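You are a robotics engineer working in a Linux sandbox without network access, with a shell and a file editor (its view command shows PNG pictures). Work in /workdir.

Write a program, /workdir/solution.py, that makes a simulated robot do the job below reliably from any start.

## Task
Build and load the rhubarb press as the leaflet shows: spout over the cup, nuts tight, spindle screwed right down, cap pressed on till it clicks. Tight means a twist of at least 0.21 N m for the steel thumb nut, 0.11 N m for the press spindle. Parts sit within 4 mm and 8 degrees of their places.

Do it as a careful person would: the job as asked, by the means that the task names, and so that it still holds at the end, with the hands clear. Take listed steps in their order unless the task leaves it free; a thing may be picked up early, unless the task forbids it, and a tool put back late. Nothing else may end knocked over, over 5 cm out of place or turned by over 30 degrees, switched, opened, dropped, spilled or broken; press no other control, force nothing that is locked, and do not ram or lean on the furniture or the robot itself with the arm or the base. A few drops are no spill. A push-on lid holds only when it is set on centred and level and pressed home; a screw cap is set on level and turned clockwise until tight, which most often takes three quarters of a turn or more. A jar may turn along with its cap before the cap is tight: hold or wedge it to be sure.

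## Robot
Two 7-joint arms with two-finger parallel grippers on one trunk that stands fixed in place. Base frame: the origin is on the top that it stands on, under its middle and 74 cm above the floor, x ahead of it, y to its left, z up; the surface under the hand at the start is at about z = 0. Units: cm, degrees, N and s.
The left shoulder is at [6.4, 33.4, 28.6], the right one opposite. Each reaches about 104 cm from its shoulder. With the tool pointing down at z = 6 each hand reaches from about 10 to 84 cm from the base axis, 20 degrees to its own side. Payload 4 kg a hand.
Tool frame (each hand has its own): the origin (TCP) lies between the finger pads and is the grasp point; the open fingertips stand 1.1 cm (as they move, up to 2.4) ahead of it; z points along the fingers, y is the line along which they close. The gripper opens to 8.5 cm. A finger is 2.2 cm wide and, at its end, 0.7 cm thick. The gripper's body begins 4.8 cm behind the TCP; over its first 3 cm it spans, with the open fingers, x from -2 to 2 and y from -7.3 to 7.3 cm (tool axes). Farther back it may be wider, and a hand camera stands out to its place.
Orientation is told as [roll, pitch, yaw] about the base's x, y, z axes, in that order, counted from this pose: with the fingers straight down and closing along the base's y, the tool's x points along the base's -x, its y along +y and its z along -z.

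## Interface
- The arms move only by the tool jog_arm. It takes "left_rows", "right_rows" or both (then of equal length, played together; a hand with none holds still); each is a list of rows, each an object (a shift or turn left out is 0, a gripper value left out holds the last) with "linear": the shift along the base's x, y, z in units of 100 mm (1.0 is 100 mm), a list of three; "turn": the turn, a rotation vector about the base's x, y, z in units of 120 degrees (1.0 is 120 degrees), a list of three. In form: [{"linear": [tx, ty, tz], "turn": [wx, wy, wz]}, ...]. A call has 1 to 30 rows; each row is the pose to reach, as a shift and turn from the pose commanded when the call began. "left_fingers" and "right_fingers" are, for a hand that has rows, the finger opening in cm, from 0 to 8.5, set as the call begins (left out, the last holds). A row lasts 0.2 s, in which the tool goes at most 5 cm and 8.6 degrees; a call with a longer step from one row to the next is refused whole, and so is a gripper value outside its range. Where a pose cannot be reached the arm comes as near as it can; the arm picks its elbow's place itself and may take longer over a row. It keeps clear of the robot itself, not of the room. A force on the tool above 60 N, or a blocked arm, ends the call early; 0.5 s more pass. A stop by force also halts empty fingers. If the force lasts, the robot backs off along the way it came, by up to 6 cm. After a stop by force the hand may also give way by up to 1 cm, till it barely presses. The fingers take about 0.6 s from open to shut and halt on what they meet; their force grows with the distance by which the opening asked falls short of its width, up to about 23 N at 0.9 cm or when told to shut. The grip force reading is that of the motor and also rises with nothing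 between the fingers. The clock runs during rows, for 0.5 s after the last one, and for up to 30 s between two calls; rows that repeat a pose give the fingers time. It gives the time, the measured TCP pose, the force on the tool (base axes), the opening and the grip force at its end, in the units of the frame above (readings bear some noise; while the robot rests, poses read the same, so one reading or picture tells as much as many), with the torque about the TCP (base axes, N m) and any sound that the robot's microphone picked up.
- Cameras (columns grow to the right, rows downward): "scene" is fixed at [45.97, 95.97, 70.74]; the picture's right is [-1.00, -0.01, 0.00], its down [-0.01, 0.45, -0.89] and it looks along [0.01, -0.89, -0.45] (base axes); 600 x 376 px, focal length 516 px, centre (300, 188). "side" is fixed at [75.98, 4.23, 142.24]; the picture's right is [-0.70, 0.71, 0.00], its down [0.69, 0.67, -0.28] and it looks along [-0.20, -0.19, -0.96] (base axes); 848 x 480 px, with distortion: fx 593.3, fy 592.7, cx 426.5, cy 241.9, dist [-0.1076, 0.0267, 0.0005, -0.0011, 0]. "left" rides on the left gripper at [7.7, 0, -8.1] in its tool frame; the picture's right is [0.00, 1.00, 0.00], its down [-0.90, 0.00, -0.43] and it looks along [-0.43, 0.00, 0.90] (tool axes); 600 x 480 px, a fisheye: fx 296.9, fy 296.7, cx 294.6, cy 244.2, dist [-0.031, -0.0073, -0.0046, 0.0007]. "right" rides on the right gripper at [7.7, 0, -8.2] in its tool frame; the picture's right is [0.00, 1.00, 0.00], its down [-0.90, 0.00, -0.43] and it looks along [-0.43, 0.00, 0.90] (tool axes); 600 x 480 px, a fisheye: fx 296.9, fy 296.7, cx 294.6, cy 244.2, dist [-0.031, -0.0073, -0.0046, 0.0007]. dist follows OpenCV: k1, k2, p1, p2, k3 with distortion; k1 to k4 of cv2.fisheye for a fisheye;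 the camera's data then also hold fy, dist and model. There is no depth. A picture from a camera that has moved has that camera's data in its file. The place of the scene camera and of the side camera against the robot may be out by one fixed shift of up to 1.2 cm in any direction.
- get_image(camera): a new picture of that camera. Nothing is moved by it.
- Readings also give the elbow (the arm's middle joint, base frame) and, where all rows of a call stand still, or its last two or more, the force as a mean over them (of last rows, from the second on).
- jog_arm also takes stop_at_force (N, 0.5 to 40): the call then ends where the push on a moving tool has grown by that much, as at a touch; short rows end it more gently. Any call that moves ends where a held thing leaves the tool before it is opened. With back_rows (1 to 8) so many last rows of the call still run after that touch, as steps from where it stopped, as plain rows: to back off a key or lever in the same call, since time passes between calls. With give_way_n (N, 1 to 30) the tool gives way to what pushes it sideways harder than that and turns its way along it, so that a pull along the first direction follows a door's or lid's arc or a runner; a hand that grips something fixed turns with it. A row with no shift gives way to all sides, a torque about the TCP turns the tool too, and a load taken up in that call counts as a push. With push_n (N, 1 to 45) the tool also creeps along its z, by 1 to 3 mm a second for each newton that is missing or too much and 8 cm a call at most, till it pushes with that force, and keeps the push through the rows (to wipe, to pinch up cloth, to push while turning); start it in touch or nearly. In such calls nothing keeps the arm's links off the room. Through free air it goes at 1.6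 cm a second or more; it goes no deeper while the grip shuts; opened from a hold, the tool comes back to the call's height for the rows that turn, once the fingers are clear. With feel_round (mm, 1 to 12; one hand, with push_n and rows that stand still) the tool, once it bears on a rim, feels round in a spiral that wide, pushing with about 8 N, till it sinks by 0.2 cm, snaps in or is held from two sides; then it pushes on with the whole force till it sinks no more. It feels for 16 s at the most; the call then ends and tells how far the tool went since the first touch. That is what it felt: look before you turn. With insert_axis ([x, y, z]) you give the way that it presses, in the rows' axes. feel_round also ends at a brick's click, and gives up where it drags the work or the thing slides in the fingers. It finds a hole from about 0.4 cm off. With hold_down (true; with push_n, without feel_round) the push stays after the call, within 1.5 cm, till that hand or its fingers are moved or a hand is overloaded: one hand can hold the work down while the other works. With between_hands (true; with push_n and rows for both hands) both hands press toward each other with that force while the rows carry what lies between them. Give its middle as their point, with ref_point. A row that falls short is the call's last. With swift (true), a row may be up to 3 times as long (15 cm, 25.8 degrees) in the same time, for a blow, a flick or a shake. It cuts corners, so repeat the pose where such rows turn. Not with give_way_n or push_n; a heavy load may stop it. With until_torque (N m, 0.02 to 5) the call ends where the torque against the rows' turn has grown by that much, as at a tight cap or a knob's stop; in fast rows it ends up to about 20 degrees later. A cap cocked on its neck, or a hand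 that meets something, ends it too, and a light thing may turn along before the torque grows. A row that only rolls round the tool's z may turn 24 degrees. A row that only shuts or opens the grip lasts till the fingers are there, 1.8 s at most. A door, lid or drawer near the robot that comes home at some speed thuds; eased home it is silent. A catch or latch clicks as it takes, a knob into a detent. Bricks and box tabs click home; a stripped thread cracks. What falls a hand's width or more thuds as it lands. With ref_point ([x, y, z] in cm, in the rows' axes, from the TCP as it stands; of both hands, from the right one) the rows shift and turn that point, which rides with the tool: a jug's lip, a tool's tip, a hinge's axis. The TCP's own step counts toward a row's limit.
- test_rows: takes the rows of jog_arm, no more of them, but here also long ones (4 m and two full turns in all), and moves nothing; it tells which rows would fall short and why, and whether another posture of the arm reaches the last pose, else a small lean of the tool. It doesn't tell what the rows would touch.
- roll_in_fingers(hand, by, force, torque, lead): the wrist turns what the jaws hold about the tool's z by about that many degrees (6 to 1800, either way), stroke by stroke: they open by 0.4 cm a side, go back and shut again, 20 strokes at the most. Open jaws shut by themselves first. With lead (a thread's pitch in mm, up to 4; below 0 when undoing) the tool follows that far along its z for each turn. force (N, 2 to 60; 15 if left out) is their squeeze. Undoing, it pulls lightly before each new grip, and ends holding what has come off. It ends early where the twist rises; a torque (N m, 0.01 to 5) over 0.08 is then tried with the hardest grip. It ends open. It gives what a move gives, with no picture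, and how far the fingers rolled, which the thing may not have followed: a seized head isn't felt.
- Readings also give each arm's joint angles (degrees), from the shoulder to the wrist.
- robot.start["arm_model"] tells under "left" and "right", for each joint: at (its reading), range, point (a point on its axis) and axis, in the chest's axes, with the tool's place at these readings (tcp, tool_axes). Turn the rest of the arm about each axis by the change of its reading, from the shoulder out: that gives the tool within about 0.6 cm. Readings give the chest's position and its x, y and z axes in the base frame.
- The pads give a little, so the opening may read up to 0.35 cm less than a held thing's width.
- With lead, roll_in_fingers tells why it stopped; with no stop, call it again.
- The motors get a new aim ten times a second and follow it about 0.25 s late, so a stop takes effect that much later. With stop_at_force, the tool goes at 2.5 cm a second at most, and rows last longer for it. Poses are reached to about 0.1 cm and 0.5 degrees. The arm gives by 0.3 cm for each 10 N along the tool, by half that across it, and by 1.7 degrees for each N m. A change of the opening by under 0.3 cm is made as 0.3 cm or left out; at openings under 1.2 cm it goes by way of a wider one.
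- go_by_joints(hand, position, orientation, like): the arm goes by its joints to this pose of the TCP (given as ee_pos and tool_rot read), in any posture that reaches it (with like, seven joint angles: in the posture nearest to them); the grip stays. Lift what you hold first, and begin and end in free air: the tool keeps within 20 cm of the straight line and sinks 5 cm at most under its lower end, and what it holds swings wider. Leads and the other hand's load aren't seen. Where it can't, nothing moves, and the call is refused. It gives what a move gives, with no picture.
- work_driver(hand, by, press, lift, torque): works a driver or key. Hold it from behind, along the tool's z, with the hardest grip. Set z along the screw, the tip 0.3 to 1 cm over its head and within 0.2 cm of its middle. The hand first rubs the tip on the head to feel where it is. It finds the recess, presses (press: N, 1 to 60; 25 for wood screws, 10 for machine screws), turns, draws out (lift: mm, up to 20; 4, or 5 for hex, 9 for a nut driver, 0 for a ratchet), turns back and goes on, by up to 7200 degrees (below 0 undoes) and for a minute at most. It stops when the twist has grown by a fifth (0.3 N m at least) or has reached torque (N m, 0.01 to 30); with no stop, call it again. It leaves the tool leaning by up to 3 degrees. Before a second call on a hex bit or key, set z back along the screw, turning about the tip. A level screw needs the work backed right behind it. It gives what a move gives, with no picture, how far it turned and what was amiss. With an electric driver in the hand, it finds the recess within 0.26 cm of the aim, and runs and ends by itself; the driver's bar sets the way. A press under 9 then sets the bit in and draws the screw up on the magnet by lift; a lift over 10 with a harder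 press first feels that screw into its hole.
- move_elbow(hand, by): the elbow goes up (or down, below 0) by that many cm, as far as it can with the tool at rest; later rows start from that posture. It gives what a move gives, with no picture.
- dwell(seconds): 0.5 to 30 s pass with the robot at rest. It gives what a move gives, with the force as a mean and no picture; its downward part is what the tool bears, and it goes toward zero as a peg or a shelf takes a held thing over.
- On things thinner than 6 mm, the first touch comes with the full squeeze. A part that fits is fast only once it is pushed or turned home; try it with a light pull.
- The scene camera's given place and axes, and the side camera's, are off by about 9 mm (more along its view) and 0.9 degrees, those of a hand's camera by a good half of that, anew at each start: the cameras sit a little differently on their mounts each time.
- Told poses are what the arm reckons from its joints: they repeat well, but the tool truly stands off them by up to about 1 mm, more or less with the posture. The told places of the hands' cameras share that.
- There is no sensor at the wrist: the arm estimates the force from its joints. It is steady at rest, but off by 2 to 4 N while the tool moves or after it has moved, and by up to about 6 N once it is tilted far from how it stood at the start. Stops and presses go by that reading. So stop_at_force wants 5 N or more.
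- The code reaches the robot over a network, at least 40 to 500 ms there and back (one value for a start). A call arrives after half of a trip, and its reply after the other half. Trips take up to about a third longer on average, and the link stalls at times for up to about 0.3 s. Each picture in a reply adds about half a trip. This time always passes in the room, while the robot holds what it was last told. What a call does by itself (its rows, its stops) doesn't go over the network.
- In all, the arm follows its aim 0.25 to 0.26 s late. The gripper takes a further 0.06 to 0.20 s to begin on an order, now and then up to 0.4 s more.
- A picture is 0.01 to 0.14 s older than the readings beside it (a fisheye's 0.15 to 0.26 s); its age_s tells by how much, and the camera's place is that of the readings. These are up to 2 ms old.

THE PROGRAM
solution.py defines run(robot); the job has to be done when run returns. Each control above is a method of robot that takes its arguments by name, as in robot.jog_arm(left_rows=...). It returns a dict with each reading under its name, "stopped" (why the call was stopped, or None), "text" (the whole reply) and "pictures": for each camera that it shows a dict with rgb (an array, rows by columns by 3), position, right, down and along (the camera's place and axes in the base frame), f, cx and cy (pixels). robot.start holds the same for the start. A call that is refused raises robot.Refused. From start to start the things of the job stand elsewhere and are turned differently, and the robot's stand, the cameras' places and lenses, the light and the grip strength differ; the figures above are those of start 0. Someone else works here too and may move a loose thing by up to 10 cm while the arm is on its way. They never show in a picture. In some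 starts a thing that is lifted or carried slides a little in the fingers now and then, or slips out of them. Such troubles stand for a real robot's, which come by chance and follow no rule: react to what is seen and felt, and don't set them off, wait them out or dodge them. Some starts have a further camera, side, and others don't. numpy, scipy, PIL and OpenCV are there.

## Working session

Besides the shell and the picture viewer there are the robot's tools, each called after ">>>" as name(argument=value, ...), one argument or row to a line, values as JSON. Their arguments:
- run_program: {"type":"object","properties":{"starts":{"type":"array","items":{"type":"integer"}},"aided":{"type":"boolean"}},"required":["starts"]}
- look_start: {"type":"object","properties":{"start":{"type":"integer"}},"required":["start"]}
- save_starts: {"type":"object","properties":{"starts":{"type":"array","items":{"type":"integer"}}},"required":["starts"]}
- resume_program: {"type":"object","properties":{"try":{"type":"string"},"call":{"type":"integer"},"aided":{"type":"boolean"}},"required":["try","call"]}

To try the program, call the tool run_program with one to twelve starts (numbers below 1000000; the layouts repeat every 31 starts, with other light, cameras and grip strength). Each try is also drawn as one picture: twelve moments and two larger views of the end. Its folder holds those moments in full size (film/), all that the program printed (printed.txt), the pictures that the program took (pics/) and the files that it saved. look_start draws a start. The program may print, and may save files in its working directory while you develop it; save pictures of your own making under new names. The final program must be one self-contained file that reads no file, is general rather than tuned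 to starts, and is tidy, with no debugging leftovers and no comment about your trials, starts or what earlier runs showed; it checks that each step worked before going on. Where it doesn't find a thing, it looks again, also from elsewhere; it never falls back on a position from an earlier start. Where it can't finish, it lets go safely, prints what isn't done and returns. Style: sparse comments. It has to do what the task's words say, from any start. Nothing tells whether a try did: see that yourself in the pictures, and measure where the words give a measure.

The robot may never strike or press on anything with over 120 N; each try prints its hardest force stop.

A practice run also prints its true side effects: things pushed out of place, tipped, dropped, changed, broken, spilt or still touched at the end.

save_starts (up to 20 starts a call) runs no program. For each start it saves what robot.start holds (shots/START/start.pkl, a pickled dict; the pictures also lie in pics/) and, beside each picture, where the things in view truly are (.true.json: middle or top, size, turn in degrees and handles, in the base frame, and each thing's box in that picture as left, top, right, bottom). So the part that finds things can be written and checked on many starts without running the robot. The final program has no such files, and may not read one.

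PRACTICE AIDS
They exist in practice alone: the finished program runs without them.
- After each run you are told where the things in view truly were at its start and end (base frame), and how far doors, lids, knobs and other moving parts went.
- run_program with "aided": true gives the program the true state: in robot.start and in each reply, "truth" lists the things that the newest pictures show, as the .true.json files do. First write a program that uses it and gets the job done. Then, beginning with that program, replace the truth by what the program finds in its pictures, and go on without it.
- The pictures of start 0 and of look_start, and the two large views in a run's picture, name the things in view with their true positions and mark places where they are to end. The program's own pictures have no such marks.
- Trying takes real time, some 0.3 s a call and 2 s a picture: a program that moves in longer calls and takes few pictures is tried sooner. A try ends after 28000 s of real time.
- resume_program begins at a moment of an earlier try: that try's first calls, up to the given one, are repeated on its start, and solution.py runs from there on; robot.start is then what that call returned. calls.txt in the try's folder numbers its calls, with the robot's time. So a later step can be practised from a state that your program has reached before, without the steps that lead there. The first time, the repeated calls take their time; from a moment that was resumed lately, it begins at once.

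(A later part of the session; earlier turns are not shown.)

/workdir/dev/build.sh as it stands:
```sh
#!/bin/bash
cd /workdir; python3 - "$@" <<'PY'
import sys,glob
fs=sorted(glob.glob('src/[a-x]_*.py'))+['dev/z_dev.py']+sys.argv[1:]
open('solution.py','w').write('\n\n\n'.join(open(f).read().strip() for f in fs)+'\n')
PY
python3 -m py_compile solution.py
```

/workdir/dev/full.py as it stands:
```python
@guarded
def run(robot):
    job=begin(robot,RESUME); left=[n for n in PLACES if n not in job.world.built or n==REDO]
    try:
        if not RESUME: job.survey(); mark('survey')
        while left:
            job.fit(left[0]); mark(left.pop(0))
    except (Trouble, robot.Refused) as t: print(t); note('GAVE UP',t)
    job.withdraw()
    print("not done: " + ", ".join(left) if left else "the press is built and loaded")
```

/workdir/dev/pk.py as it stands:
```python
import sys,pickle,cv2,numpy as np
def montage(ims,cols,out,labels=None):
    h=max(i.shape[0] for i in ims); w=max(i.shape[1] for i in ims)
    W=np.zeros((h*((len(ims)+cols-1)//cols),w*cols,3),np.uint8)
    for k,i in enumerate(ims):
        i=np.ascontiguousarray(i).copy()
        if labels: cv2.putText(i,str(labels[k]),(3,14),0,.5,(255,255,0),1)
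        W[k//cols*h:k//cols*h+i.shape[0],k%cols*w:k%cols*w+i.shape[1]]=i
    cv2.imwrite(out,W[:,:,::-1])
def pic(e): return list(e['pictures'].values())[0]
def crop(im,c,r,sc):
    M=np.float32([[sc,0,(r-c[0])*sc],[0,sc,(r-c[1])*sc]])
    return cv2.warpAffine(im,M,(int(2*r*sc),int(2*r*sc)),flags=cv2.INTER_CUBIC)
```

```bash
cd /workdir; cat src/h_hand.py src/i_plan.py src/j_eye.py
```

```text
# ---------------------------------------------------------------- one arm at work

class Trouble(Exception):
    """A step did not go as it should."""


class Hand:
    """One arm with its gripper, its camera and what it holds."""

    def __init__(self, robot, side, world, readings):
        self.robot, self.side, self.world, self.reply = robot, side, world, readings
        self.arm = Arm(robot.start, side)
        self.aim = self.pose
        self.camera = inv(self.pose) @ View(robot.start["pictures"][side]).told
        self.mount, self.calibrated = np.eye(4), False
        self.load, self.hold, self.seat, self.held, self.chances = None, None, None, None, 0
        self.sounds = ""
        world.fixtures.append(Shape([tube(5.0, 0, 33, 0.0, *self.arm.shoulder[:2])]))

    def reading(self, name):
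        return np.array(self.reply[f"{self.side}_{name}"])

    pose = property(lambda self: reading_frame(self.reply, self.side))
    joints = property(lambda self: self.reading("joint angles"))
    gap = property(lambda self: float(self.reading("finger_gap")))
    force = property(lambda self: self.reading("contact_force"))

    def order(self, control, **arguments):
        self.reply.update(getattr(self.robot, control)(**arguments))
        self.sounds += "".join(line for line in self.reply["text"].splitlines() if line.startswith("heard"))
        if self.load is not None and not self.holding():
            self.aim = self.pose
            raise Trouble(f"the {self.load} slipped out of the fingers")
        return self.reply["stopped"]

    def holding(self):
        return self.load is not None and self.gap > self.held - min(0.6 * self.held, 0.7)

    def jog(self, poses, fingers=None, **options):
        rows = [{"linear": list((T[:3, 3] - self.aim[:3, 3]) / 10), "turn": list(turn_between(self.aim, T) / 120)} for T in poses]
        if fingers is not None:
            options[self.side + "_fingers"] = float(np.clip(fingers, 0, 8.5))
        stopped = self.order("jog_arm", **{self.side + "_rows": rows}, **options)
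        strayed = np.linalg.norm(self.pose[:3, 3] - poses[-1][:3, 3]) > 0.5
        self.aim = self.pose if stopped or strayed or "push_n" in options or "give_way_n" in options else poses[-1]
        return stopped

    def slide(self, goal, step=2.5, **options):
        """Goes straight to a pose; tells why it stopped short, if it did."""
        start = self.aim
        n = max(1, math.ceil(max(np.linalg.norm(goal[:3, 3] - start[:3, 3]) / step, np.linalg.norm(turn_between(start, goal)) / 6)))
        poses = [between(start, goal, (i + 1) / n) for i in range(n)]
        for first in range(0, n, 30):
            stopped = self.jog(poses[first:first + 30], **options)
            if stopped:
                return stopped
        return None

    def fingers(self, gap):
        self.jog([self.aim] * 3, gap)

    def press(self, force, **options):
        """Pushes straight down."""
        return self.jog([self.aim] * 5, push_n=force, insert_axis=[0, 0, -1], **options)

    def turn_about(self, point, degrees, force):
        """Turns anticlockwise about the upright through a point, pushing down the while."""
        n = math.ceil(abs(degrees) / 6)
        rows = [{"turn": [0, 0, degrees * (i + 1) / n / 120]} for i in range(n)]
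        self.order("jog_arm", **{self.side + "_rows": rows}, ref_point=[*(point - self.aim[:3, 3])[:2], 0], push_n=force, insert_axis=[0, 0, -1])
        self.aim = self.pose

    def swing(self, q, goal=None):
        """Goes by the joints to a posture, in pieces that keep the tool near their chords."""
        way = np.linspace(self.joints, q, 25)
        poses = self.arm.chain(way)[0]
        if goal is not None:
            poses[-1] = goal
        done = 0
        while done < 24:
            for end in range(24, done, -1):
                p = poses[done:end + 1, :3, 3]
                bow = np.linalg.norm(p - np.linspace(p[0], p[-1], len(p)), axis=1).max()
                if bow < 14 and p[:, 2].min() > min(p[0, 2], p[-1, 2]) - 3:
                    break
            angles = Rotation.from_matrix(poses[end, :3, :3] @ DOWN).as_euler("xyz", degrees=True)
            stopped = self.order("go_by_joints", hand=self.side, position=list(poses[end, :3, 3]), orientation=list(angles), like=list(way[end]))
            self.aim, done = self.pose if stopped else poses[end], end
            if stopped:
                raise Trouble("stopped on the way: " + stopped)

    def balls(self, gap=None):
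        balls = hand_balls(self.gap if gap is None else gap)
        if self.load is None:
            return balls
        cloud = apply(self.seat, SHAPES[kind_of(self.load)].cloud)
        return np.vstack([balls, np.c_[cloud, np.zeros(len(cloud))]])

    def travel(self, q, goal=None):
        """Takes a clear way to a posture; tells whether there was one."""
        for refusals in range(3):
            path = next(itertools.islice(plan_path(self.arm, self.world, self.balls(), self.joints, q), refusals * 3, None), None)
            if path is None:
                break
            with contextlib.suppress(self.robot.Refused):
                for via in path:
                    self.swing(via, goal if via is q else None)
                return True
        return False

    def reachable(self, ways, gap, most=12):
        """Those of some (cost, posture, ...) that a clear way leads to; like postures are tried only once."""
        tried = []
        for way in ways:
            if len(tried) < most and all(np.abs(way[1] - q).max() > 8 for q in tried):
                tried.append(way[1])
                if next(plan_path(self.arm, self.world, self.balls(gap), self.joints, way[1]), None):
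                    yield way

    def shift(self, goal):
        """A short move that ends more exactly than a jog does."""
        q, reached = (v[0] for v in self.arm.refine([self.joints], goal[None]))
        with contextlib.suppress(self.robot.Refused):
            if reached and self.arm.slack(q) > 0.2 and np.abs(q - self.joints).max() < 20:
                return self.swing(q, goal)
        self.slide(goal)

    def postures(self, poses, balls, give=0.0):
        """A posture for each pose, and what it costs; the cost is infinite where there is none."""
        q, cost = np.zeros((len(poses), 7)), np.full(len(poses), np.inf)
        for swivel in (0, 30, -30, 60, -60):
            left = np.flatnonzero(np.isinf(cost))
            if len(left):
                q[left], slack = self.arm.solve(poses[left], swivel)
                good = (slack > 0.6 - give / 2) & (link_clearance(self.arm, self.world, q[left], balls) > 1.2 - give)
                cost[left[good]] = abs(swivel) / 2 + 20 * np.maximum(1.2 - slack[good], 0)
        return q, cost

    def visit(self, poses, costs=0.0, roll=0):
        """Goes to the handiest of these poses that it can; gives its index, or None."""
        poses, balls = np.array(poses), self.balls()
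        q, cost = self.postures(poses, balls)
        cost += costs + 0.2 * np.abs(q - self.joints).max(1) + self.arm.cramped(q, roll)
        cost[self.world.clearance(carry(poses, balls[:, :3]), balls[:, 3]) < 1.5] = np.inf
        for i in np.argsort(cost)[:5]:
            if np.isfinite(cost[i]) and self.travel(q[i], poses[i]):
                return i
        return None

    def looking(self, at, yaw, pitch, distance):
        T = tool_frame((0, 0, 0), yaw, pitch)
        eye = T @ self.camera @ self.mount
        return shifted(T, at - distance * eye[:3, 2] - eye[:3, 3])

    def look(self):
        """A picture, taken once the arm has come to rest."""
        self.order("dwell", seconds=0.5)
        picture = self.robot.get_image(camera=self.side)["pictures"][self.side]
        return View(picture, self.mount, self.pose, round(self.gap, 2), {self.load: self.pose @ self.seat} if self.load else {})

    def park(self):
        """Folds the arm up over its own shoulder."""
        self.slide(raised(self.aim, np.clip(44 - self.aim[2, 3], 0, 10)))
        q = self.joints
        if not self.travel(np.array([q[0], -8, 0, 40, 0, 110, q[6]])):
            raise Trouble(f"the {self.side} arm finds no way to fold up")
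        joints = [*self.arm.chain(self.joints)[1][0, 1::2], self.pose[:3, 3]]
        points = np.vstack([np.linspace(a, b, 5) for a, b in zip(joints, joints[1:])])
        self.world.parked[self.side] = Shape([Solid(frame(p), (6, 6, 6), 0.0) for p in points])


# ---------------------------------------------------------------- choosing grips

ROUND, QUARTERS = range(0, 360, 15), range(0, 360, 90)
PITCHES = (0, 10, -10, 20, -20, 32, -32, 45, -45, 58)
HOVER = 7.0


class Hold:
    """A way to hold a thing: the grip's height and radius from its axis, the least height of the
    fingertips, the width there and the opening to come in with; turns leave the thing the same."""

    def __init__(self, height, lowest, width, wide, turns=ROUND, radius=0.0):
        self.height, self.lowest, self.width, self.wide, self.turns, self.radius = height, lowest, width, wide, turns, radius
        self.parting = min(width + 0.9, 8.5)


HOLDS = {
    "cup": Hold(2.3, 1.0, 5.4, 7.2),
    "strainer": Hold(2.25, 1.2, 5.7, 7.4),
    "pan": Hold(1.4, 0.5, 0.3, 2.4, [0], radius=5.35),
    "basket": Hold(5.2, 4.0, 0.65, 2.4, np.arange(16) * 22.5, radius=4.02),
    "bag": Hold(0.95, 0.15, 5.4, 7.4, QUARTERS),
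    "disc": Hold(0.55, 0.1, 5.8, 7.4),
    "plate": Hold(2.0, 1.25, 2.8, 4.4),
    "beam": Hold(1.0, 0.15, 3.4, 5.0, [0, 180]),
    "nut": Hold(1.05, 0.15, 2.85, 4.5),
    "spindle": Hold(4.8, 4.3, 3.0, 4.5),
    "handle": Hold(0.7, 0.12, 2.2, 3.8, [0, 180]),
    "cap": Hold(0.9, 0.25, 2.2, 3.8),
}

# A lying spindle whose collar is hemmed in can be moved by its square, by its thread or end to end.
SPARE_HOLDS = [Hold(6.8, 0.5, 0.96, 2.3), Hold(2.4, 0.12, 1.2, 2.4), Hold(0.8, 0.12, 1.2, 2.4), Hold(3.85, 0.1, 7.7, 8.5)]


def lying_grips(hold):
    """Tool poses in the lying spindle's frame, and what they cost; the camera is best placed behind the pin."""
    if hold.width > 7:
        return [(tool_frame((0, 0, hold.height), 0, -90) @ flat(0, 0, 0.35 - tip_lead(hold.width), roll), 50) for roll in (90, -90)]
    grips, height = [], apply(LYING, UP * hold.height)[2]
    for yaw, sign in ((0, -1), (180, 1)):
        for pitch in range(66 if hold in SPARE_HOLDS else 24, 106, 6):
            depth = min(deepest(height - hold.lowest, pitch - lean_of(LYING)), 0.8) if hold in SPARE_HOLDS else 0.8
            if depth > 0.25:
                tool = tool_frame((0, 0, hold.height), yaw, sign * pitch) @ flat(0, 0, depth - tip_lead(hold.width))
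                grips.append((tool, 0.8 * abs(pitch - 42) + 25 * (yaw == 0)))
    return grips


def righting_grips(hold, tilt, goal):
    """Tool poses in a round thing's frame that reach it both at its tilt and at another, and what they cost."""
    grips, wall = [], UP * np.linspace(hold.height - 0.45, hold.height + 0.45, 10)[:, None]
    for lean, yaw, aside, depth in itertools.product(range(-180, 181, 10), (0, 180), (-0.6, 0, 0.6), (0.3, 0.6, 0.9)):
        slant = max(abs(lean + tilt), abs(lean + goal))
        tool = frame(UP * hold.height, rot("y", lean)) @ tool_frame((0, 0, 0), yaw) @ flat(aside, 0, depth - tip_lead(hold.width))
        x, _, z = apply(inv(tool), wall).T
        covered = np.mean((np.abs(x) < 0.9) & (z < tip_lead(hold.width) - 0.15))
        if slant < 76 and covered > 0.55:
            grips.append((tool, 0.5 * slant + 60 * (1 - covered) + 5 * abs(aside) - 10 * depth))
    return grips


def deepest(room, pitch):
    """How far the fingertips may reach past a grip that has so much room under it."""
    return (room - 0.8 * abs(math.sin(math.radians(pitch)))) / math.cos(math.radians(pitch))


def standing_grips(kind, hold, plumb):
    """Tool poses in a thing's frame, and what they cost."""
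    grips = []
    for pitch in PITCHES:
        depth = min(deepest(hold.height - hold.lowest, pitch), 0.42 if kind == "bag" else 1.6)  # a bag let go from a deep grip tumbles
        if depth > 0.1 and abs(pitch) <= plumb:
            for around in range(-135, 136, 15) if kind == "pan" else [90] if kind == "basket" else [0]:
                for yaw in (0, 180) if hold.radius else [0]:
                    tool = tool_frame((0, hold.radius, hold.height), yaw, pitch) @ flat(0, 0, depth - tip_lead(hold.width))
                    grips.append((flat(0, 0, 0, around) @ tool, 0.8 * abs(pitch)))
    return grips


def rate_grips(hand, name, poses, grips, rise, gaps, give=0.0):
    """For each pose of a thing and each grip: the posture with the hand raised over it, and a cost; give eases the margins."""
    world, kind = hand.world, kind_of(name)
    tools = (poses[:, None] @ grips[None]).reshape(-1, 4, 4)
    balls = np.vstack([hand_balls(gap) for gap in gaps])
    body = balls[balls[:, 3] > 0.5]
    own = np.array([(SHAPES[kind].distance(apply(grip, body[:, :3])) - body[:, 3]).min() for grip in grips])
    points = carry(tools, balls[:, :3])
    room = np.where(((points[..., 2] - balls[:, 3]).min(1) > -give) & np.tile(own > 0.2 - 2 * give, len(poses)), 2.0, -1.0)
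    for dz in np.linspace(0, rise, 3 + int(rise / 1.6)):
        left = room > 0.1 - give
        room[left] = np.minimum(room[left], world.clearance(points[left] + UP * dz, balls[:, 3], [name], sunk=9, most=2))
    q, cost = np.zeros((len(tools), 7)), np.full(len(tools), np.inf)
    left = np.flatnonzero(room > 0.1 - give)
    if len(left):
        low, price = hand.postures(tools[left], balls, give)
        lifted = tools[left]
        lifted[:, 2, 3] += rise
        q[left], reached = hand.arm.refine(low, lifted)
        cost[left] = np.where(reached & (hand.arm.slack(q[left]) > 0.4 - give / 2), price + 60 * np.maximum(1 - room[left], 0) ** 2, np.inf)
    return q.reshape(len(poses), len(grips), 7), cost.reshape(len(poses), len(grips))


def turned(pose, turns):
    return np.array([pose @ flat(0, 0, 0, turn) for turn in turns])
# ---------------------------------------------------------------- looking about

class Scout:
    """Moves a hand's camera about and keeps the world up to date."""

    def __init__(self, robot):
        self.robot, self.world = robot, World()
        readings = dict(robot.start)
        self.hands = [Hand(robot, side, self.world, readings) for side in ("left", "right")]
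        self.hand = self.main = None
        self.astray, self.doubts = {}, collections.Counter()

    def use(self, hand):
        if hand is not self.hand:
            for other in self.hands:
                if other is not hand and other.side not in self.world.parked:
                    other.park()
            self.world.parked.pop(hand.side, None)
            self.hand = hand

    def look_at(self, place, earlier=(), distance=43.0, pitches=(25, 10, -8)):
        """A list with one view from above a place, turned well away from the earlier ones, or with none."""
        hand = self.hand
        for choice in (pitches, (42, 58)):
            ways = [(yaw, pitch, distance + more) for yaw in ROUND for pitch in choice for more in (0, 6)
                    if all(abs(wrap(yaw - heading(-view.tool[:3, 0]))) >= 80 for view in earlier)]
            costs = np.array([16 * choice.index(pitch) + 3 * (far - distance) for _, pitch, far in ways])
            if ways and hand.visit([hand.looking(place, *way) for way in ways], costs) is not None:
                return [hand.look()]
        return []

    def look_round(self, place, count, *how):
        views = []
        for _ in range(count):
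            views += self.look_at(place, views, *how)
        return views

    def roll_round(self):
        """Views of the base from close above, between which only the wrist rolls."""
        hand, views = self.hand, []
        above = self.world.poses["base"][:3, 3] + 24 * UP
        if hand.visit([tool_frame(above, yaw) for yaw in ROUND]) is not None:
            q = hand.joints
            for roll in np.array([120, 0, -120]) * math.copysign(1, q[6]):
                if hand.travel(np.r_[q[:6], roll]):
                    views.append(hand.look())
        return views

    def calibrate(self, views, rolled=()):
        """Calibrates the camera in use; tells whether the views showed the base."""
        hand, views = self.hand, [*views, *rolled]
        hand.mount, base = calibrate(self.world, views, hand.camera, hand.mount, rolled)
        note("calibrated", len(views), np.r_[hand.mount[:3, 3], Rotation.from_matrix(hand.mount[:3, :3]).as_rotvec()], base is not None and base[:3, 3])
        hand.calibrated = True
        for view in views:
            view.pose = view.told @ hand.mount
        if base is not None:
            self.world.put("base", base)
        return base is not None

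    def find_base(self):
        """Finds the base, and calibrates the nearer arm's camera on it; gives the views taken."""
        world, start = self.world, self.robot.start
        views = [View(picture, tool=reading_frame(start, name) if name in ("left", "right") else None, gap=8.5)
                 for name, picture in start["pictures"].items()]
        places = red_places(world, views)[:3] + [np.array([x, y, 0.0]) for y in (-40, 40, 0) for x in (45, 70)]
        for _ in range(10):
            place = places.pop(0) if places else None
            if place is None:
                break
            self.use(min(self.hands, key=lambda hand: np.linalg.norm(hand.arm.shoulder - place)))
            world.poses.clear()
            views = self.look_at(place)
            found = Chart(world, views, place, 30, 0.4).search("base") if views else []
            if found and found[0][0] > 0.25:
                world.poses["base"] = found[0][1]
                for _ in range(2):
                    views += self.look_at(found[0][1][:3, 3], views)
                if len(views) > 1 and self.calibrate(views):
                    return views
                places.insert(0, found[0][1][:3, 3])
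        raise Trouble("the press base is not to be found")

    def take_stock(self, views):
        """Finds all that the views show; gives points spread over the bench."""
        world = self.world
        for view in views:
            view.pose = view.told @ self.hand.mount
        world.poses = {"base": world.poses["base"]}
        chart = Chart(world, views, world.poses["base"][:2, 3], 62, 0.3)
        top = chart.bench()[1]
        for name in NAMES:
            pose = find(world, chart, name, ndimage.binary_dilation(top, iterations=10))
            if pose is not None:
                world.poses[name] = pose
        chart.layers.clear()
        map_clutter(world, views, [hand.arm.shoulder for hand in self.hands])
        for hand in self.hands:
            hand.arm.low[1] = -40
        return chart.cells[::20, ::20][ndimage.binary_erosion(top, iterations=30)[::20, ::20]]

    def survey(self):
        """Finds every part, looking more closely wherever one is, or may be, far from all views."""
        world = self.world
        views = self.find_base()
        self.main = self.hand
        bench, tried = self.take_stock(views), [world.poses["base"][:3, 3]]
        self.calibrate(views, self.roll_round())
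        for _ in range(5):
            missing = [name for name in NAMES if name not in world.poses and name not in ("leaflet", "holder")]
            wanted = np.array([pose[:3, 3] for name, pose in world.poses.items() if name != "leaflet"]) * [1, 1, 0]
            wanted = wanted[distances(wanted, tried).min(1) > 19]
            if missing and not len(wanted):
                wanted = bench[(distances(bench, tried).min(1) > 17) & ~world.hidden(views[0], bench)]
            note("survey", len(views), "missing", missing, "wanted", len(wanted))
            if not len(wanted):
                break
            for _ in range(3):
                if len(wanted):
                    near = distances(wanted, wanted) < 17
                    group = near[np.argmax(near.sum(1) - 0.1 * distances(wanted, tried[:1])[:, 0])]
                    tried.append(wanted[group].mean(0))
                    views += self.look_at(tried[-1], (), 41)
                    wanted = wanted[~group]
            bench = self.take_stock(views)

    def check(self, name, views, least):
        """Whether a loose thing still stands where it was; None where the views can't tell."""
        pose, fit = fit_resting(self.world, name, self.world.poses[name], views, (8, 5, 3, 2, 1.5))
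        if max(sight.share for sight in fit.sights) < 0.3:
            return None
        note("check", name, fit.support, pose[:2, 3] - self.world.poses[name][:2, 3])
        if name == "cap" and hole_shows(reversed_cap(pose), views) > hole_shows(pose, views) + 15:
            return False
        there = bool(fit.support > max(least - 0.08 * self.doubts[name], 0.2))
        if there:
            self.world.put(name, pose)
        return there

    def look_closely(self, name, place):
        """Whether a thing that can tumble lies at a place; notes how."""
        world = self.world
        world.poses[name] = flat(*place[:2])
        views = self.look_round(np.r_[place[:2], 1.0], 3, 20, (-8, 5, 25))
        del world.poses[name]
        if views:
            pose, support = likeliest_rest(world, name, place, views)
            if support > 0.4 and not crowded(world, name, pose):
                world.poses[name] = pose
        return name in world.poses

    def search(self, name, last, views=()):
        """Looks for a thing in ever wider circles round its last known pose."""
        world, views, tried, pose = self.world, list(views), [], None
        place = middle_of(name, last)
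        skip = [name, *world.built] if name == "base" else [name]
        for count, distance, half in ((0, 0, 12), (1, 32, 16), (2, 36, 24), (3, 46, 45)):
            views += self.look_round(place * [1, 1, 0], count, distance)
            if not views:
                continue
            chart = Chart(world, views, place, half, 0.25, skip)
            pose = find(world, chart, name)
            note("search", name, len(views), pose is not None and middle_of(name, pose)[:2] - place[:2])
            in_holder = name == "spindle" and pose is not None and not on_its_side(pose)
            if pose is not None and (in_holder or kind_of(name) not in TILTS):
                break
            for spot in [*([] if pose is None else [middle_of(name, pose)]), *chart.blots(name)] if kind_of(name) in TILTS else ():
                if all(np.linalg.norm((spot - other)[:2]) > 1.5 for other in tried):
                    tried.append(spot)
                    if self.look_closely(name, spot):
                        return
        if pose is None:
            raise Trouble(f"the {name} is not to be found")
        world.put(name, pose)
```

```bash
cd /workdir; ls runs | tail -8; ls runs/054_start114; cat runs/054_start114/printed.txt | tail -20; ls runs/054_start114/pics | awk -F_ '$1>=520 && $1<=560' | grep png | tr '\n' ' '; grep -n "" runs/054_start114/calls.txt | wc -l
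```

```text
053_start91
053_start92
054_start100
054_start107
054_start114
054_start121
054_start128
054_start135
calls.txt
film
film.png
pics
printed.txt
solution.py
plate: the plate slipped out of the fingers
nut1: the nut1 slipped out of the fingers
spindle: the spindle met something on its way down
the press is built and loaded
522_right.png 527_right.png 550_right.png 558_right.png 624
```

```bash
cd /workdir; sed -n 500,575p runs/054_start114/calls.txt | cut -c1-260
```

```text
500 1172.0 s get_image
501 1181.5 s jog_arm
502 1189.0 s go_by_joints
503 1190.2 s dwell
504 1190.3 s get_image
505 1191.3 s go_by_joints
506 1194.7 s jog_arm
507 1196.4 s jog_arm
508 1197.5 s dwell
509 1197.7 s get_image
510 1199.0 s jog_arm
511 1203.9 s go_by_joints
512 1205.6 s go_by_joints
513 1206.8 s dwell
514 1207.0 s get_image
515 1208.2 s go_by_joints
516 1210.1 s jog_arm
517 1211.3 s dwell
518 1211.4 s get_image
519 1212.6 s go_by_joints
520 1216.1 s jog_arm
521 1218.7 s jog_arm
522 1219.8 s dwell
523 1220.0 s get_image
524 1221.7 s jog_arm
525 1223.0 s jog_arm
526 1224.2 s jog_arm
527 1228.1 s go_by_joints
528 1229.2 s go_by_joints
529 1230.4 s dwell
530 1230.5 s get_image
531 1231.6 s go_by_joints
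532 1234.5 s jog_arm
533 1295.9 s roll_in_fingers
534 1296.7 s jog_arm
535 1358.1 s roll_in_fingers
536 1359.0 s jog_arm
537 1427.2 s roll_in_fingers
538 1428.0 s jog_arm
539 1439.7 s roll_in_fingers
540 1440.5 s jog_arm
541 1441.9 s jog_arm
542 1443.6 s jog_arm
543 1446.2 s go_by_joints
544 1447.3 s dwell
545 1447.5 s get_image
546 1451.0 s go_by_joints
547 1452.2 s dwell
548 1452.3 s get_image
549 1455.9 s go_by_joints
550 1457.0 s dwell
551 1457.2 s get_image
552 1459.8 s jog_arm
553 1461.1 s go_by_joints
554 1464.4 s go_by_joints
555 1470.8 s go_by_joints
556 1471.9 s dwell
557 1472.0 s get_image
558 1473.0 s go_by_joints
559 1476.6 s jog_arm
560 1478.3 s jog_arm
561 1479.4 s dwell
562 1479.6 s get_image
563 1481.1 s jog_arm
564 1485.6 s go_by_joints
565 1490.1 s go_by_joints
566 1491.2 s go_by_joints
567 1492.4 s dwell
568 1492.5 s get_image
569 1493.7 s go_by_joints
570 1495.4 s jog_arm
571 1496.5 s dwell
572 1496.7 s get_image
573 1497.8 s go_by_joints
574 1500.4 s jog_arm
575 1502.8 s jog_arm
```

```bash
cd /workdir; cat dev/p.py; python dev/p.py 054_start114 2 1 522 527 550 558
```

```text
import sys,cv2,glob
sys.path.insert(0,'/workdir/dev')
from pk import *
# p.py run cols scale n... : the program's own pictures by number
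run,cols,sc=sys.argv[1],int(sys.argv[2]),float(sys.argv[3]); ims=[]
for n in sys.argv[4:]:
    im=cv2.imread(glob.glob(f'/workdir/runs/{run}/pics/{int(n):03d}_*.png')[0])[:,:,::-1]
    ims.append(cv2.resize((255*(im/255)**.7).astype('uint8'),None,fx=sc,fy=sc,interpolation=cv2.INTER_AREA))
montage(ims,cols,'/workdir/pics/m1.png',sys.argv[4:])
```

View /workdir/pics/m1.png

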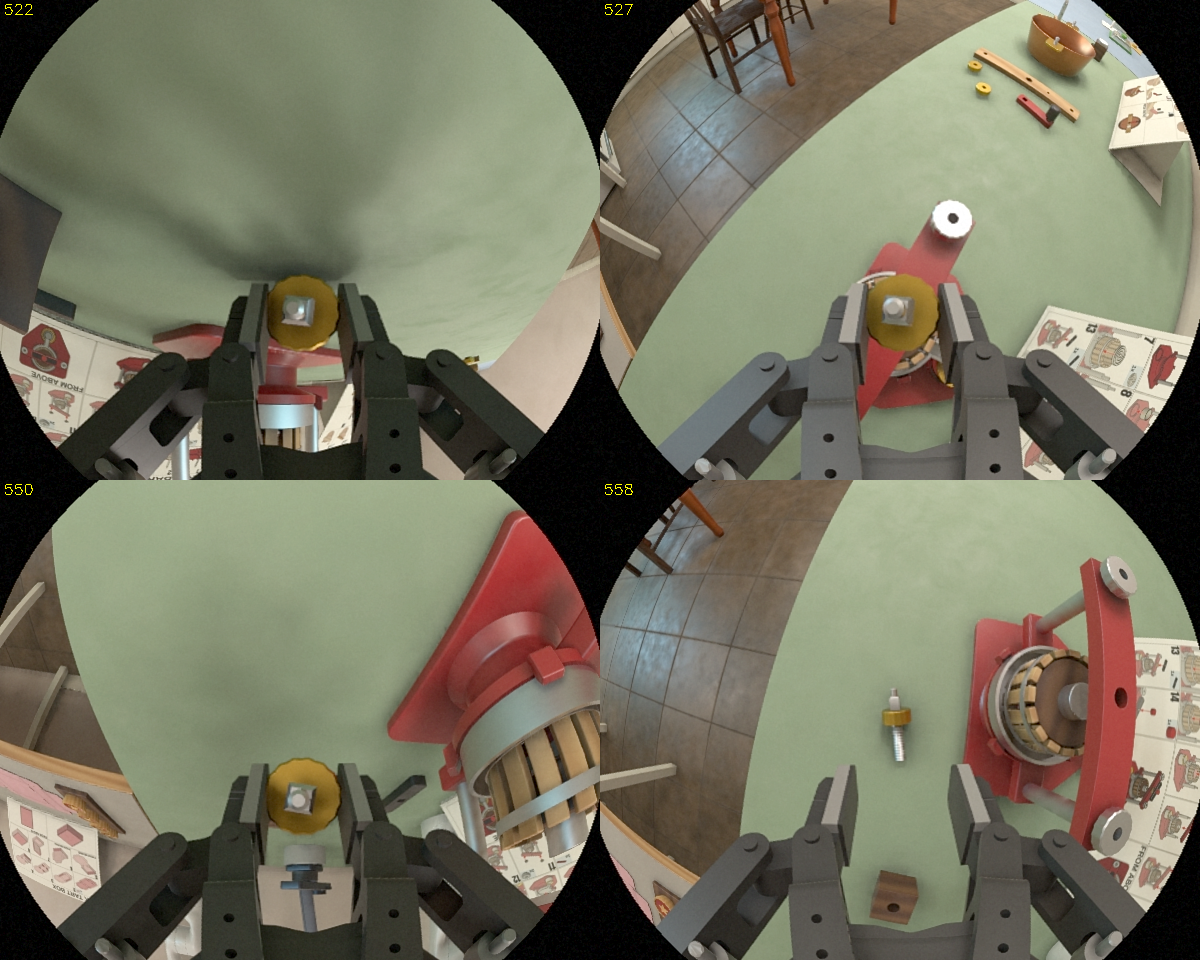

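```bash
cd /workdir; ls runs/054_start114/pics | grep png | tail -40 | tr '\n' ' '; for n in 517 522 527; do ls runs/054_start114/pics/${n}_*; done; cat runs/054_start114/pics/522_right.json; cat runs/054_start114/pics/527_right.json
```

```text
453_right.png 458_right.png 470_right.png 488_right.png 491_right.png 494_right.png 499_right.png 504_right.png 509_right.png 517_right.png 522_right.png 527_right.png 550_right.png 558_right.png 561_right.png 565_right.png 569_right.png 573_right.png 578_right.png 584_right.png 588_right.png 593_right.png 600_right.png 617_right.png 620_right.png 623_right.png 629_right.png 634_right.png 640_right.png 644_right.png 654_right.png 657_right.png 660_right.png 665_right.png 670_right.png 674_right.png 678_right.png 688_right.png 691_right.png 694_right.png runs/054_start114/pics/517_right.json
runs/054_start114/pics/517_right.png
runs/054_start114/pics/522_right.json
runs/054_start114/pics/522_right.png
runs/054_start114/pics/527_right.json
runs/054_start114/pics/527_right.png
{"position": [48.06, -8.26, 5.08], "right": [0.9862, 0.1654, -0.0001], "down": [0.0812, -0.4836, 0.8716], "along": [0.1441, -0.8596, -0.4903], "f": 296.9, "cx": 294.6, "cy": 244.2, "fy": 296.7, "dist": [-0.031, -0.0073, -0.0046, 0.0007], "model": "fisheye", "age_s": 0.212}{"position": [48.25, -38.88, 38.86], "right": [-0.1017, -0.9939, 0.0421], "down": [-0.9531, 0.0853, -0.2905], "along": [0.2851, -0.0696, -0.956], "f": 296.9, "cx": 294.6, "cy": 244.2, "fy": 296.7, "dist": [-0.031, -0.0073, -0.0046, 0.0007], "model": "fisheye", "age_s": 0.21}
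```

```bash
cd /workdir; python - <<'E'
import glob,os
L=open('runs/054_start114/calls.txt').read().splitlines()
g=[l for l in L if 'get_image' in l]
p=sorted(int(os.path.basename(f)[:3]) for f in glob.glob('runs/054_start114/pics/*.png'))
p=[x for x in p if x>0]
print(len(g),len(p))
m=dict(zip(p,g))
for k in (517,522,527,550,558): print(k,m[k])
a=int(m[522].split()[0]); b=int(m[558].split()[0])
print('\n'.join(L[a-2:b+1]))
E
cat src/b_arm.py; cat dev/go.sh
```

```text
116 116
517 466 1104.0 s get_image
522 471 1111.5 s get_image
527 476 1120.8 s get_image
550 482 1136.3 s get_image
558 489 1153.2 s get_image
470 1111.3 s dwell
471 1111.5 s get_image
472 1112.8 s jog_arm
473 1118.3 s go_by_joints
474 1119.5 s go_by_joints
475 1120.7 s dwell
476 1120.8 s get_image
477 1122.5 s go_by_joints
478 1123.9 s jog_arm
479 1129.8 s go_by_joints
480 1135.0 s go_by_joints
481 1136.2 s dwell
482 1136.3 s get_image
483 1142.7 s jog_arm
484 1145.4 s jog_arm
485 1147.2 s jog_arm
486 1148.5 s jog_arm
487 1151.9 s go_by_joints
488 1153.1 s dwell
489 1153.2 s get_image
490 1156.2 s go_by_joints
# ---------------------------------------------------------------- arm model

class Arm:
    """Kinematics of one arm, for many postures at a time."""

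    def __init__(self, start, side):
        model = start["arm_model"][side]
        chest = frame(start["chest position"], np.array(start["chest axes"]).T)
        self.at = np.array(model["at"])
        self.low, self.high = np.array(model["range"]).T
        self.low[1] = -20  # the elbow stays near the shoulder till the walls are known
        self.points = apply(chest, model["point"])
        self.axes = unit(np.array(model["axis"]) @ chest[:3, :3].T)
        self.tool = chest @ frame(model["tcp"], Rotation.from_matrix(np.array(model["tool_axes"]).T).as_matrix())
        self.cross = np.array([np.cross(np.eye(3), a) for a in self.axes])
        tool, points, axes = (v[0] for v in self.chain(np.zeros((1, 7))))
        self.sign = np.sign([axes[i, 1 if i % 2 else 2] for i in range(7)])
        self.straight = tool[:3, :3]
        self.shoulder = np.array([*points[0, :2], points[1, 2]])
        self.upper, self.fore = points[3, 2] - points[1, 2], points[5, 2] - points[3, 2]
        self.wrist = tool[2, 3] - points[5, 2]

    def chain(self, q):
        """Tool frames, and the points and axes of the joints."""
        a = np.radians(np.atleast_2d(q) - self.at)
        n = len(a)
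        R, t = np.tile(np.eye(3), (n, 1, 1)), np.zeros((n, 3))
        points, axes = np.empty((n, 7, 3)), np.empty((n, 7, 3))
        for i, K in enumerate(self.cross):
            points[:, i], axes[:, i] = R @ self.points[i] + t, R @ self.axes[i]
            R = R @ (np.eye(3) + np.sin(a[:, i, None, None]) * K + (1 - np.cos(a[:, i, None, None])) * (K @ K))
            t = points[:, i] - R @ self.points[i]
        T = np.tile(np.eye(4), (n, 1, 1))
        T[:, :3, :3], T[:, :3, 3] = R, t
        return T @ self.tool, points, axes

    def refine(self, q, goals, free=np.ones(7), rounds=8):
        """Postures near q that reach the goals, and which of them do."""
        q = np.array(q, float)
        for _ in range(rounds + 1):
            T, points, axes = self.chain(q)
            turn = Rotation.from_matrix(goals[:, :3, :3] @ T[:, :3, :3].transpose(0, 2, 1)).as_rotvec()
            error = np.hstack([goals[:, :3, 3] - T[:, :3, 3], 30 * turn])
            miss = np.linalg.norm(error, axis=1)
            if miss.max() < 0.02:
                break
            J = np.concatenate([np.cross(axes, T[:, None, :3, 3] - points), 30 * axes], 2) * free[:, None]
            step = J @ np.linalg.solve(J.transpose(0, 2, 1) @ J + 0.3 * np.eye(6), error[..., None])
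            q += np.clip(np.degrees(step[..., 0]), -20, 20)
        return q, miss < 0.1

    def solve(self, goals, swivel=0.0):
        """Elbow-up postures with the third joint at swivel, and how far they keep from their limits."""
        goals = np.asarray(goals).reshape(-1, 4, 4)
        w = goals[:, :3, 3] - self.wrist * goals[:, :3, 2] - self.shoulder
        bend = np.arccos(np.clip(((w ** 2).sum(1) - self.upper ** 2 - self.fore ** 2) / (2 * self.upper * self.fore), -1, 1))
        s = math.radians(swivel)
        a, b, c = self.fore * np.sin(bend) * math.cos(s), self.fore * np.sin(bend) * math.sin(s), self.upper + self.fore * np.cos(bend)
        lift = np.arccos(np.clip(w[:, 2] / np.hypot(a, c), -1, 1)) - np.arctan2(a, c)
        swing = np.arctan2(w[:, 1], w[:, 0]) - np.arctan2(b, a * np.cos(lift) + c * np.sin(lift))
        forearm = Rotation.from_euler("ZYZ", np.c_[swing, lift, np.full(len(w), s)]) * Rotation.from_euler("Y", bend[:, None])
        M = forearm.as_matrix().transpose(0, 2, 1) @ goals[:, :3, :3] @ self.straight.T
        roll = np.arctan2(M[:, 1, 2], M[:, 0, 2])
        roll = np.where(np.abs(roll) > math.pi / 2, roll - np.copysign(math.pi, roll), roll)
        M = Rotation.from_euler("Z", -roll[:, None]).as_matrix() @ M
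        q = np.degrees(np.c_[swing, lift, np.full(len(w), s), bend, roll,
                             np.arctan2(M[:, 0, 2], M[:, 2, 2]), np.arctan2(M[:, 1, 0], M[:, 1, 1])]) * self.sign
        q, ok = self.refine(q, goals, np.array([1, 1, 0, 1, 1, 1, 1.0]))
        q = wrap(q)
        return q, np.where(ok, self.slack(q), -1.0)

    def cramped(self, q, roll):
        """By how much the wrist lacks the room to roll so far either way."""
        return np.maximum(roll - np.minimum(q[..., 6] - self.low[6], self.high[6] - q[..., 6]), 0)

    def slack(self, q):
        """Least room to a joint limit, as a share of the room wanted."""
        wanted = np.array([10, 8, 10, 2.5, 10, 4, 12.0])
        room = np.minimum(q - self.low, self.high - q)
        room[..., 3] = np.minimum(self.high[3] - q[..., 3], (q[..., 3] - 12) / 4)
        return (room / wanted).min(-1)


#!/bin/bash
# go.sh [run call [redo]]
cd /workdir; if [ -n "$1" ]; then echo "RESUME=('$1',$2); REDO='$3'" > /tmp/res.py; else echo > /tmp/res.py; fi
dev/build.sh dev/full.py /tmp/res.py
```

```bash
cd /workdir; cp solution.py /tmp/release_054.py; cat > solution.py <<'E'
def run(robot):
    print(robot.start["text"])
    print({k: v for k, v in robot.start.items() if k not in ("text", "pictures", "truth", "arm_model")})
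    for cam in ("right", "scene"):
        r = robot.get_image(camera=cam)
        for t in r.get("truth", []):
            if any(w in str(t.get("name")) for w in ("spindle", "beam", "base")):
                print(t)
E
grep -n "BEAM_Z\b" src/d_shapes.py | head -3
```

```text
105:PLATE_Z, BED_Z, FLOOR_Z, RIM_Z, SHOULDER_Z, BEAM_Z, STUD_Z = 0.9, 5.6, 6.0, 11.8, 15.85, 17.65, 18.4
```

>>> resume_program(
  try="054_start114",
  call=478,
  aided=true,
)

```text
start 114: the program ran to its end; ended at 1124 s after 2 calls; force stops 1, the hardest at 64 N; side effects: pr spindle is still touched; picture: runs/055_start114/film.png
truly, at the start (base frame, cm): press base middle [46.9, -42.2, 9.2], turned -36.0 degrees; juice cup middle [51.4, -16.1, 1.8], turned 139.0 degrees; juice strainer middle [45.1, -21.0, 1.3], turned 137.0 degrees; juice pan middle [74.8, -42.4, 1.1], turned 137.0 degrees; press basket middle [85.9, -49.4, 2.9], turned -131.0 degrees; rhubarb pulp bag middle [58.6, -29.9, 0.9], turned 92.0 degrees; drain disc middle [65.0, -73.0, 0.5], turned -166.0 degrees; rhubarb pulp bag middle [75.0, -58.3, 0.9], turned 141.0 degrees; press plate middle [58.9, -55.6, 1.4], turned 177.0 degrees; press beam middle [25.1, -17.8, 0.9], turned -137.0 degrees; press handle middle [28.6, -27.5, 0.7], turned -37.0 degrees; steel thumb nut middle [53.3, -23.6, 0.8], turned 149.0 degrees; steel thumb nut middle [40.1, -28.4, 0.8], turned 126.0 degrees; press spindle middle [39.1, -12.2, 1.4], turned -27.0 degrees; spindle cap middle [28.4, -4.1, 0.9], turned 26.0 degrees; rhubarb press leaflet middle [26.9, -54.4, 13.3], turned 135.0 degrees
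truly, at the end (base frame, cm): press base middle [46.9, -42.2, 9.2], turned -36.0 degrees; juice cup middle [43.5, -47.0, 2.8], turned 28.0 degrees; juice strainer middle [43.5, -47.0, 4.1], turned 100.0 degrees; juice pan middle [48.3, -40.5, 6.7], turned -36.0 degrees; press basket middle [49.0, -39.4, 8.9], turned -150.0 degrees; rhubarb pulp bag middle [49.1, -39.4, 9.6], turned 53.0 degrees; drain disc middle [49.0, -39.4, 8.2], turned -142.0 degrees; rhubarb pulp bag middle [49.0, -39.3, 6.9], turned 144.0 degrees; press plate middle [49.1, -39.4, 11.9], turned -144.0 degrees; press beam middle [48.9, -39.5, 16.7], turned 144.0 degrees; press handle middle [28.6, -27.5, 0.7], turned -37.0 degrees; steel thumb nut middle [55.7, -44.4, 18.4], turned 68.0 degrees; steel thumb nut middle [42.3, -34.5, 18.4], turned 81.0 degrees; press spindle middle [49.9, -35.7, 26.2], turned 173.0 degrees; spindle cap middle [28.4, -4.1, 0.9], turned 26.0 degrees; spindle holder middle [37.4, -16.3, 2.3], turned 135.0 degrees
 its limit at 64 N (the readings are from after the stop); the commanded pose is now the measured one
{'stopped': 'stopped in row 2 (right hand): the force on the tool passed its limit at 64 N (the readings are from after the stop); the commanded pose is now the measured one', 'clock': 1123.9, 'left_ee_pos': [30.35, 15.82, 72.65], 'left_tool_rot': [-25.0, -29.2, 8.9], 'left_contact_force': [-0.3, 2.6, -0.2], 'left_torque': [-0.08, 0.07, -0.3], 'left_finger_gap': 8.53, 'left_grasp_force': 0.0, 'left_joint angles': [31.0, -7.5, -2.4, 38.8, -1.2, 110.9, 143.4], 'left_elbow': [1.62, 36.3, 70.3], 'right_ee_pos': [48.82, -36.88, 27.66], 'right_tool_rot': [5.5, 49.2, -178.4], 'right_contact_force': [7.2, -9.8, 2.0], 'right_torque': [0.71, 0.68, 0.72], 'right_finger_gap':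 2.99, 'right_grasp_force': 36.4, 'right_joint angles': [-0.3, -3.1, 4.5, 139.6, -7.3, -6.1, 11.6], 'right_elbow': [3.81, -33.49, 70.61], "right joints allow a turn about the tool's z of": [260.0, -250.0], 'chest position': [0.0, 0.02, 28.58], 'chest axes': [[1.0, 0.0, -0.0001], [0.0, 1.0, -0.0005], [0.0001, 0.0005, 1.0]], 'stops so far': '1, the hardest at 64 N', 'stopped in row 2 (right hand)': 'the force on the tool passed its limit at 64 N (the readings are from after the stop); the commanded pose is now the measured one'}
{'name': 'press base', 'centre': [46.9, -42.2, 9.2], 'size': [20.0, 19.0, 18.4], 'yaw': -36.0, 'tilt': 0, 'foot_top_z': [0.0, 18.4]}
{'name': 'press beam', 'centre': [48.9, -39.5, 16.7], 'size': [19.8, 3.4, 1.8], 'yaw': 144.0, 'tilt': 0, 'foot_top_z': [15.8, 17.6]}
{'name': 'press spindle', 'centre': [49.7, -34.6, 26.3], 'size': [3.0, 3.0, 7.7], 'yaw': 174.0, 'tilt': 13, 'foot_top_z': [22.1, 30.6]}
{'name': 'spindle cap', 'centre': [28.4, -4.1, 0.9], 'size': [2.2, 2.2, 1.7], 'yaw': 26.0, 'tilt': 0, 'foot_top_z': [0.0, 1.7]}
{'name': 'spindle holder', 'centre': [37.4, -16.3, 2.3], 'size': [4.4, 4.4, 4.5], 'yaw': 135.0, 'tilt': 0, 'foot_top_z': [0.0, 4.5]}
{'name': 'press base', 'centre': [46.9, -42.2, 9.2], 'size': [20.0, 19.0, 18.4], 'yaw': -36.0, 'tilt': 0, 'foot_top_z': [0.0, 18.4]}
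{'name': 'press beam', 'centre': [48.9, -39.5, 16.7], 'size': [19.8, 3.4, 1.8], 'yaw': 144.0, 'tilt': 0, 'foot_top_z': [15.8, 17.6]}
{'name': 'press spindle', 'centre': [49.9, -38.3, 25.4], 'size': [3.0, 3.0, 7.7], 'yaw': 170.0, 'tilt': 13, 'foot_top_z': [21.2, 29.6]}
{'name': 'spindle cap', 'centre': [28.4, -4.1, 0.9], 'size': [2.2, 2.2, 1.7], 'yaw': 26.0, 'tilt': 0, 'foot_top_z': [0.0, 1.7]}
```

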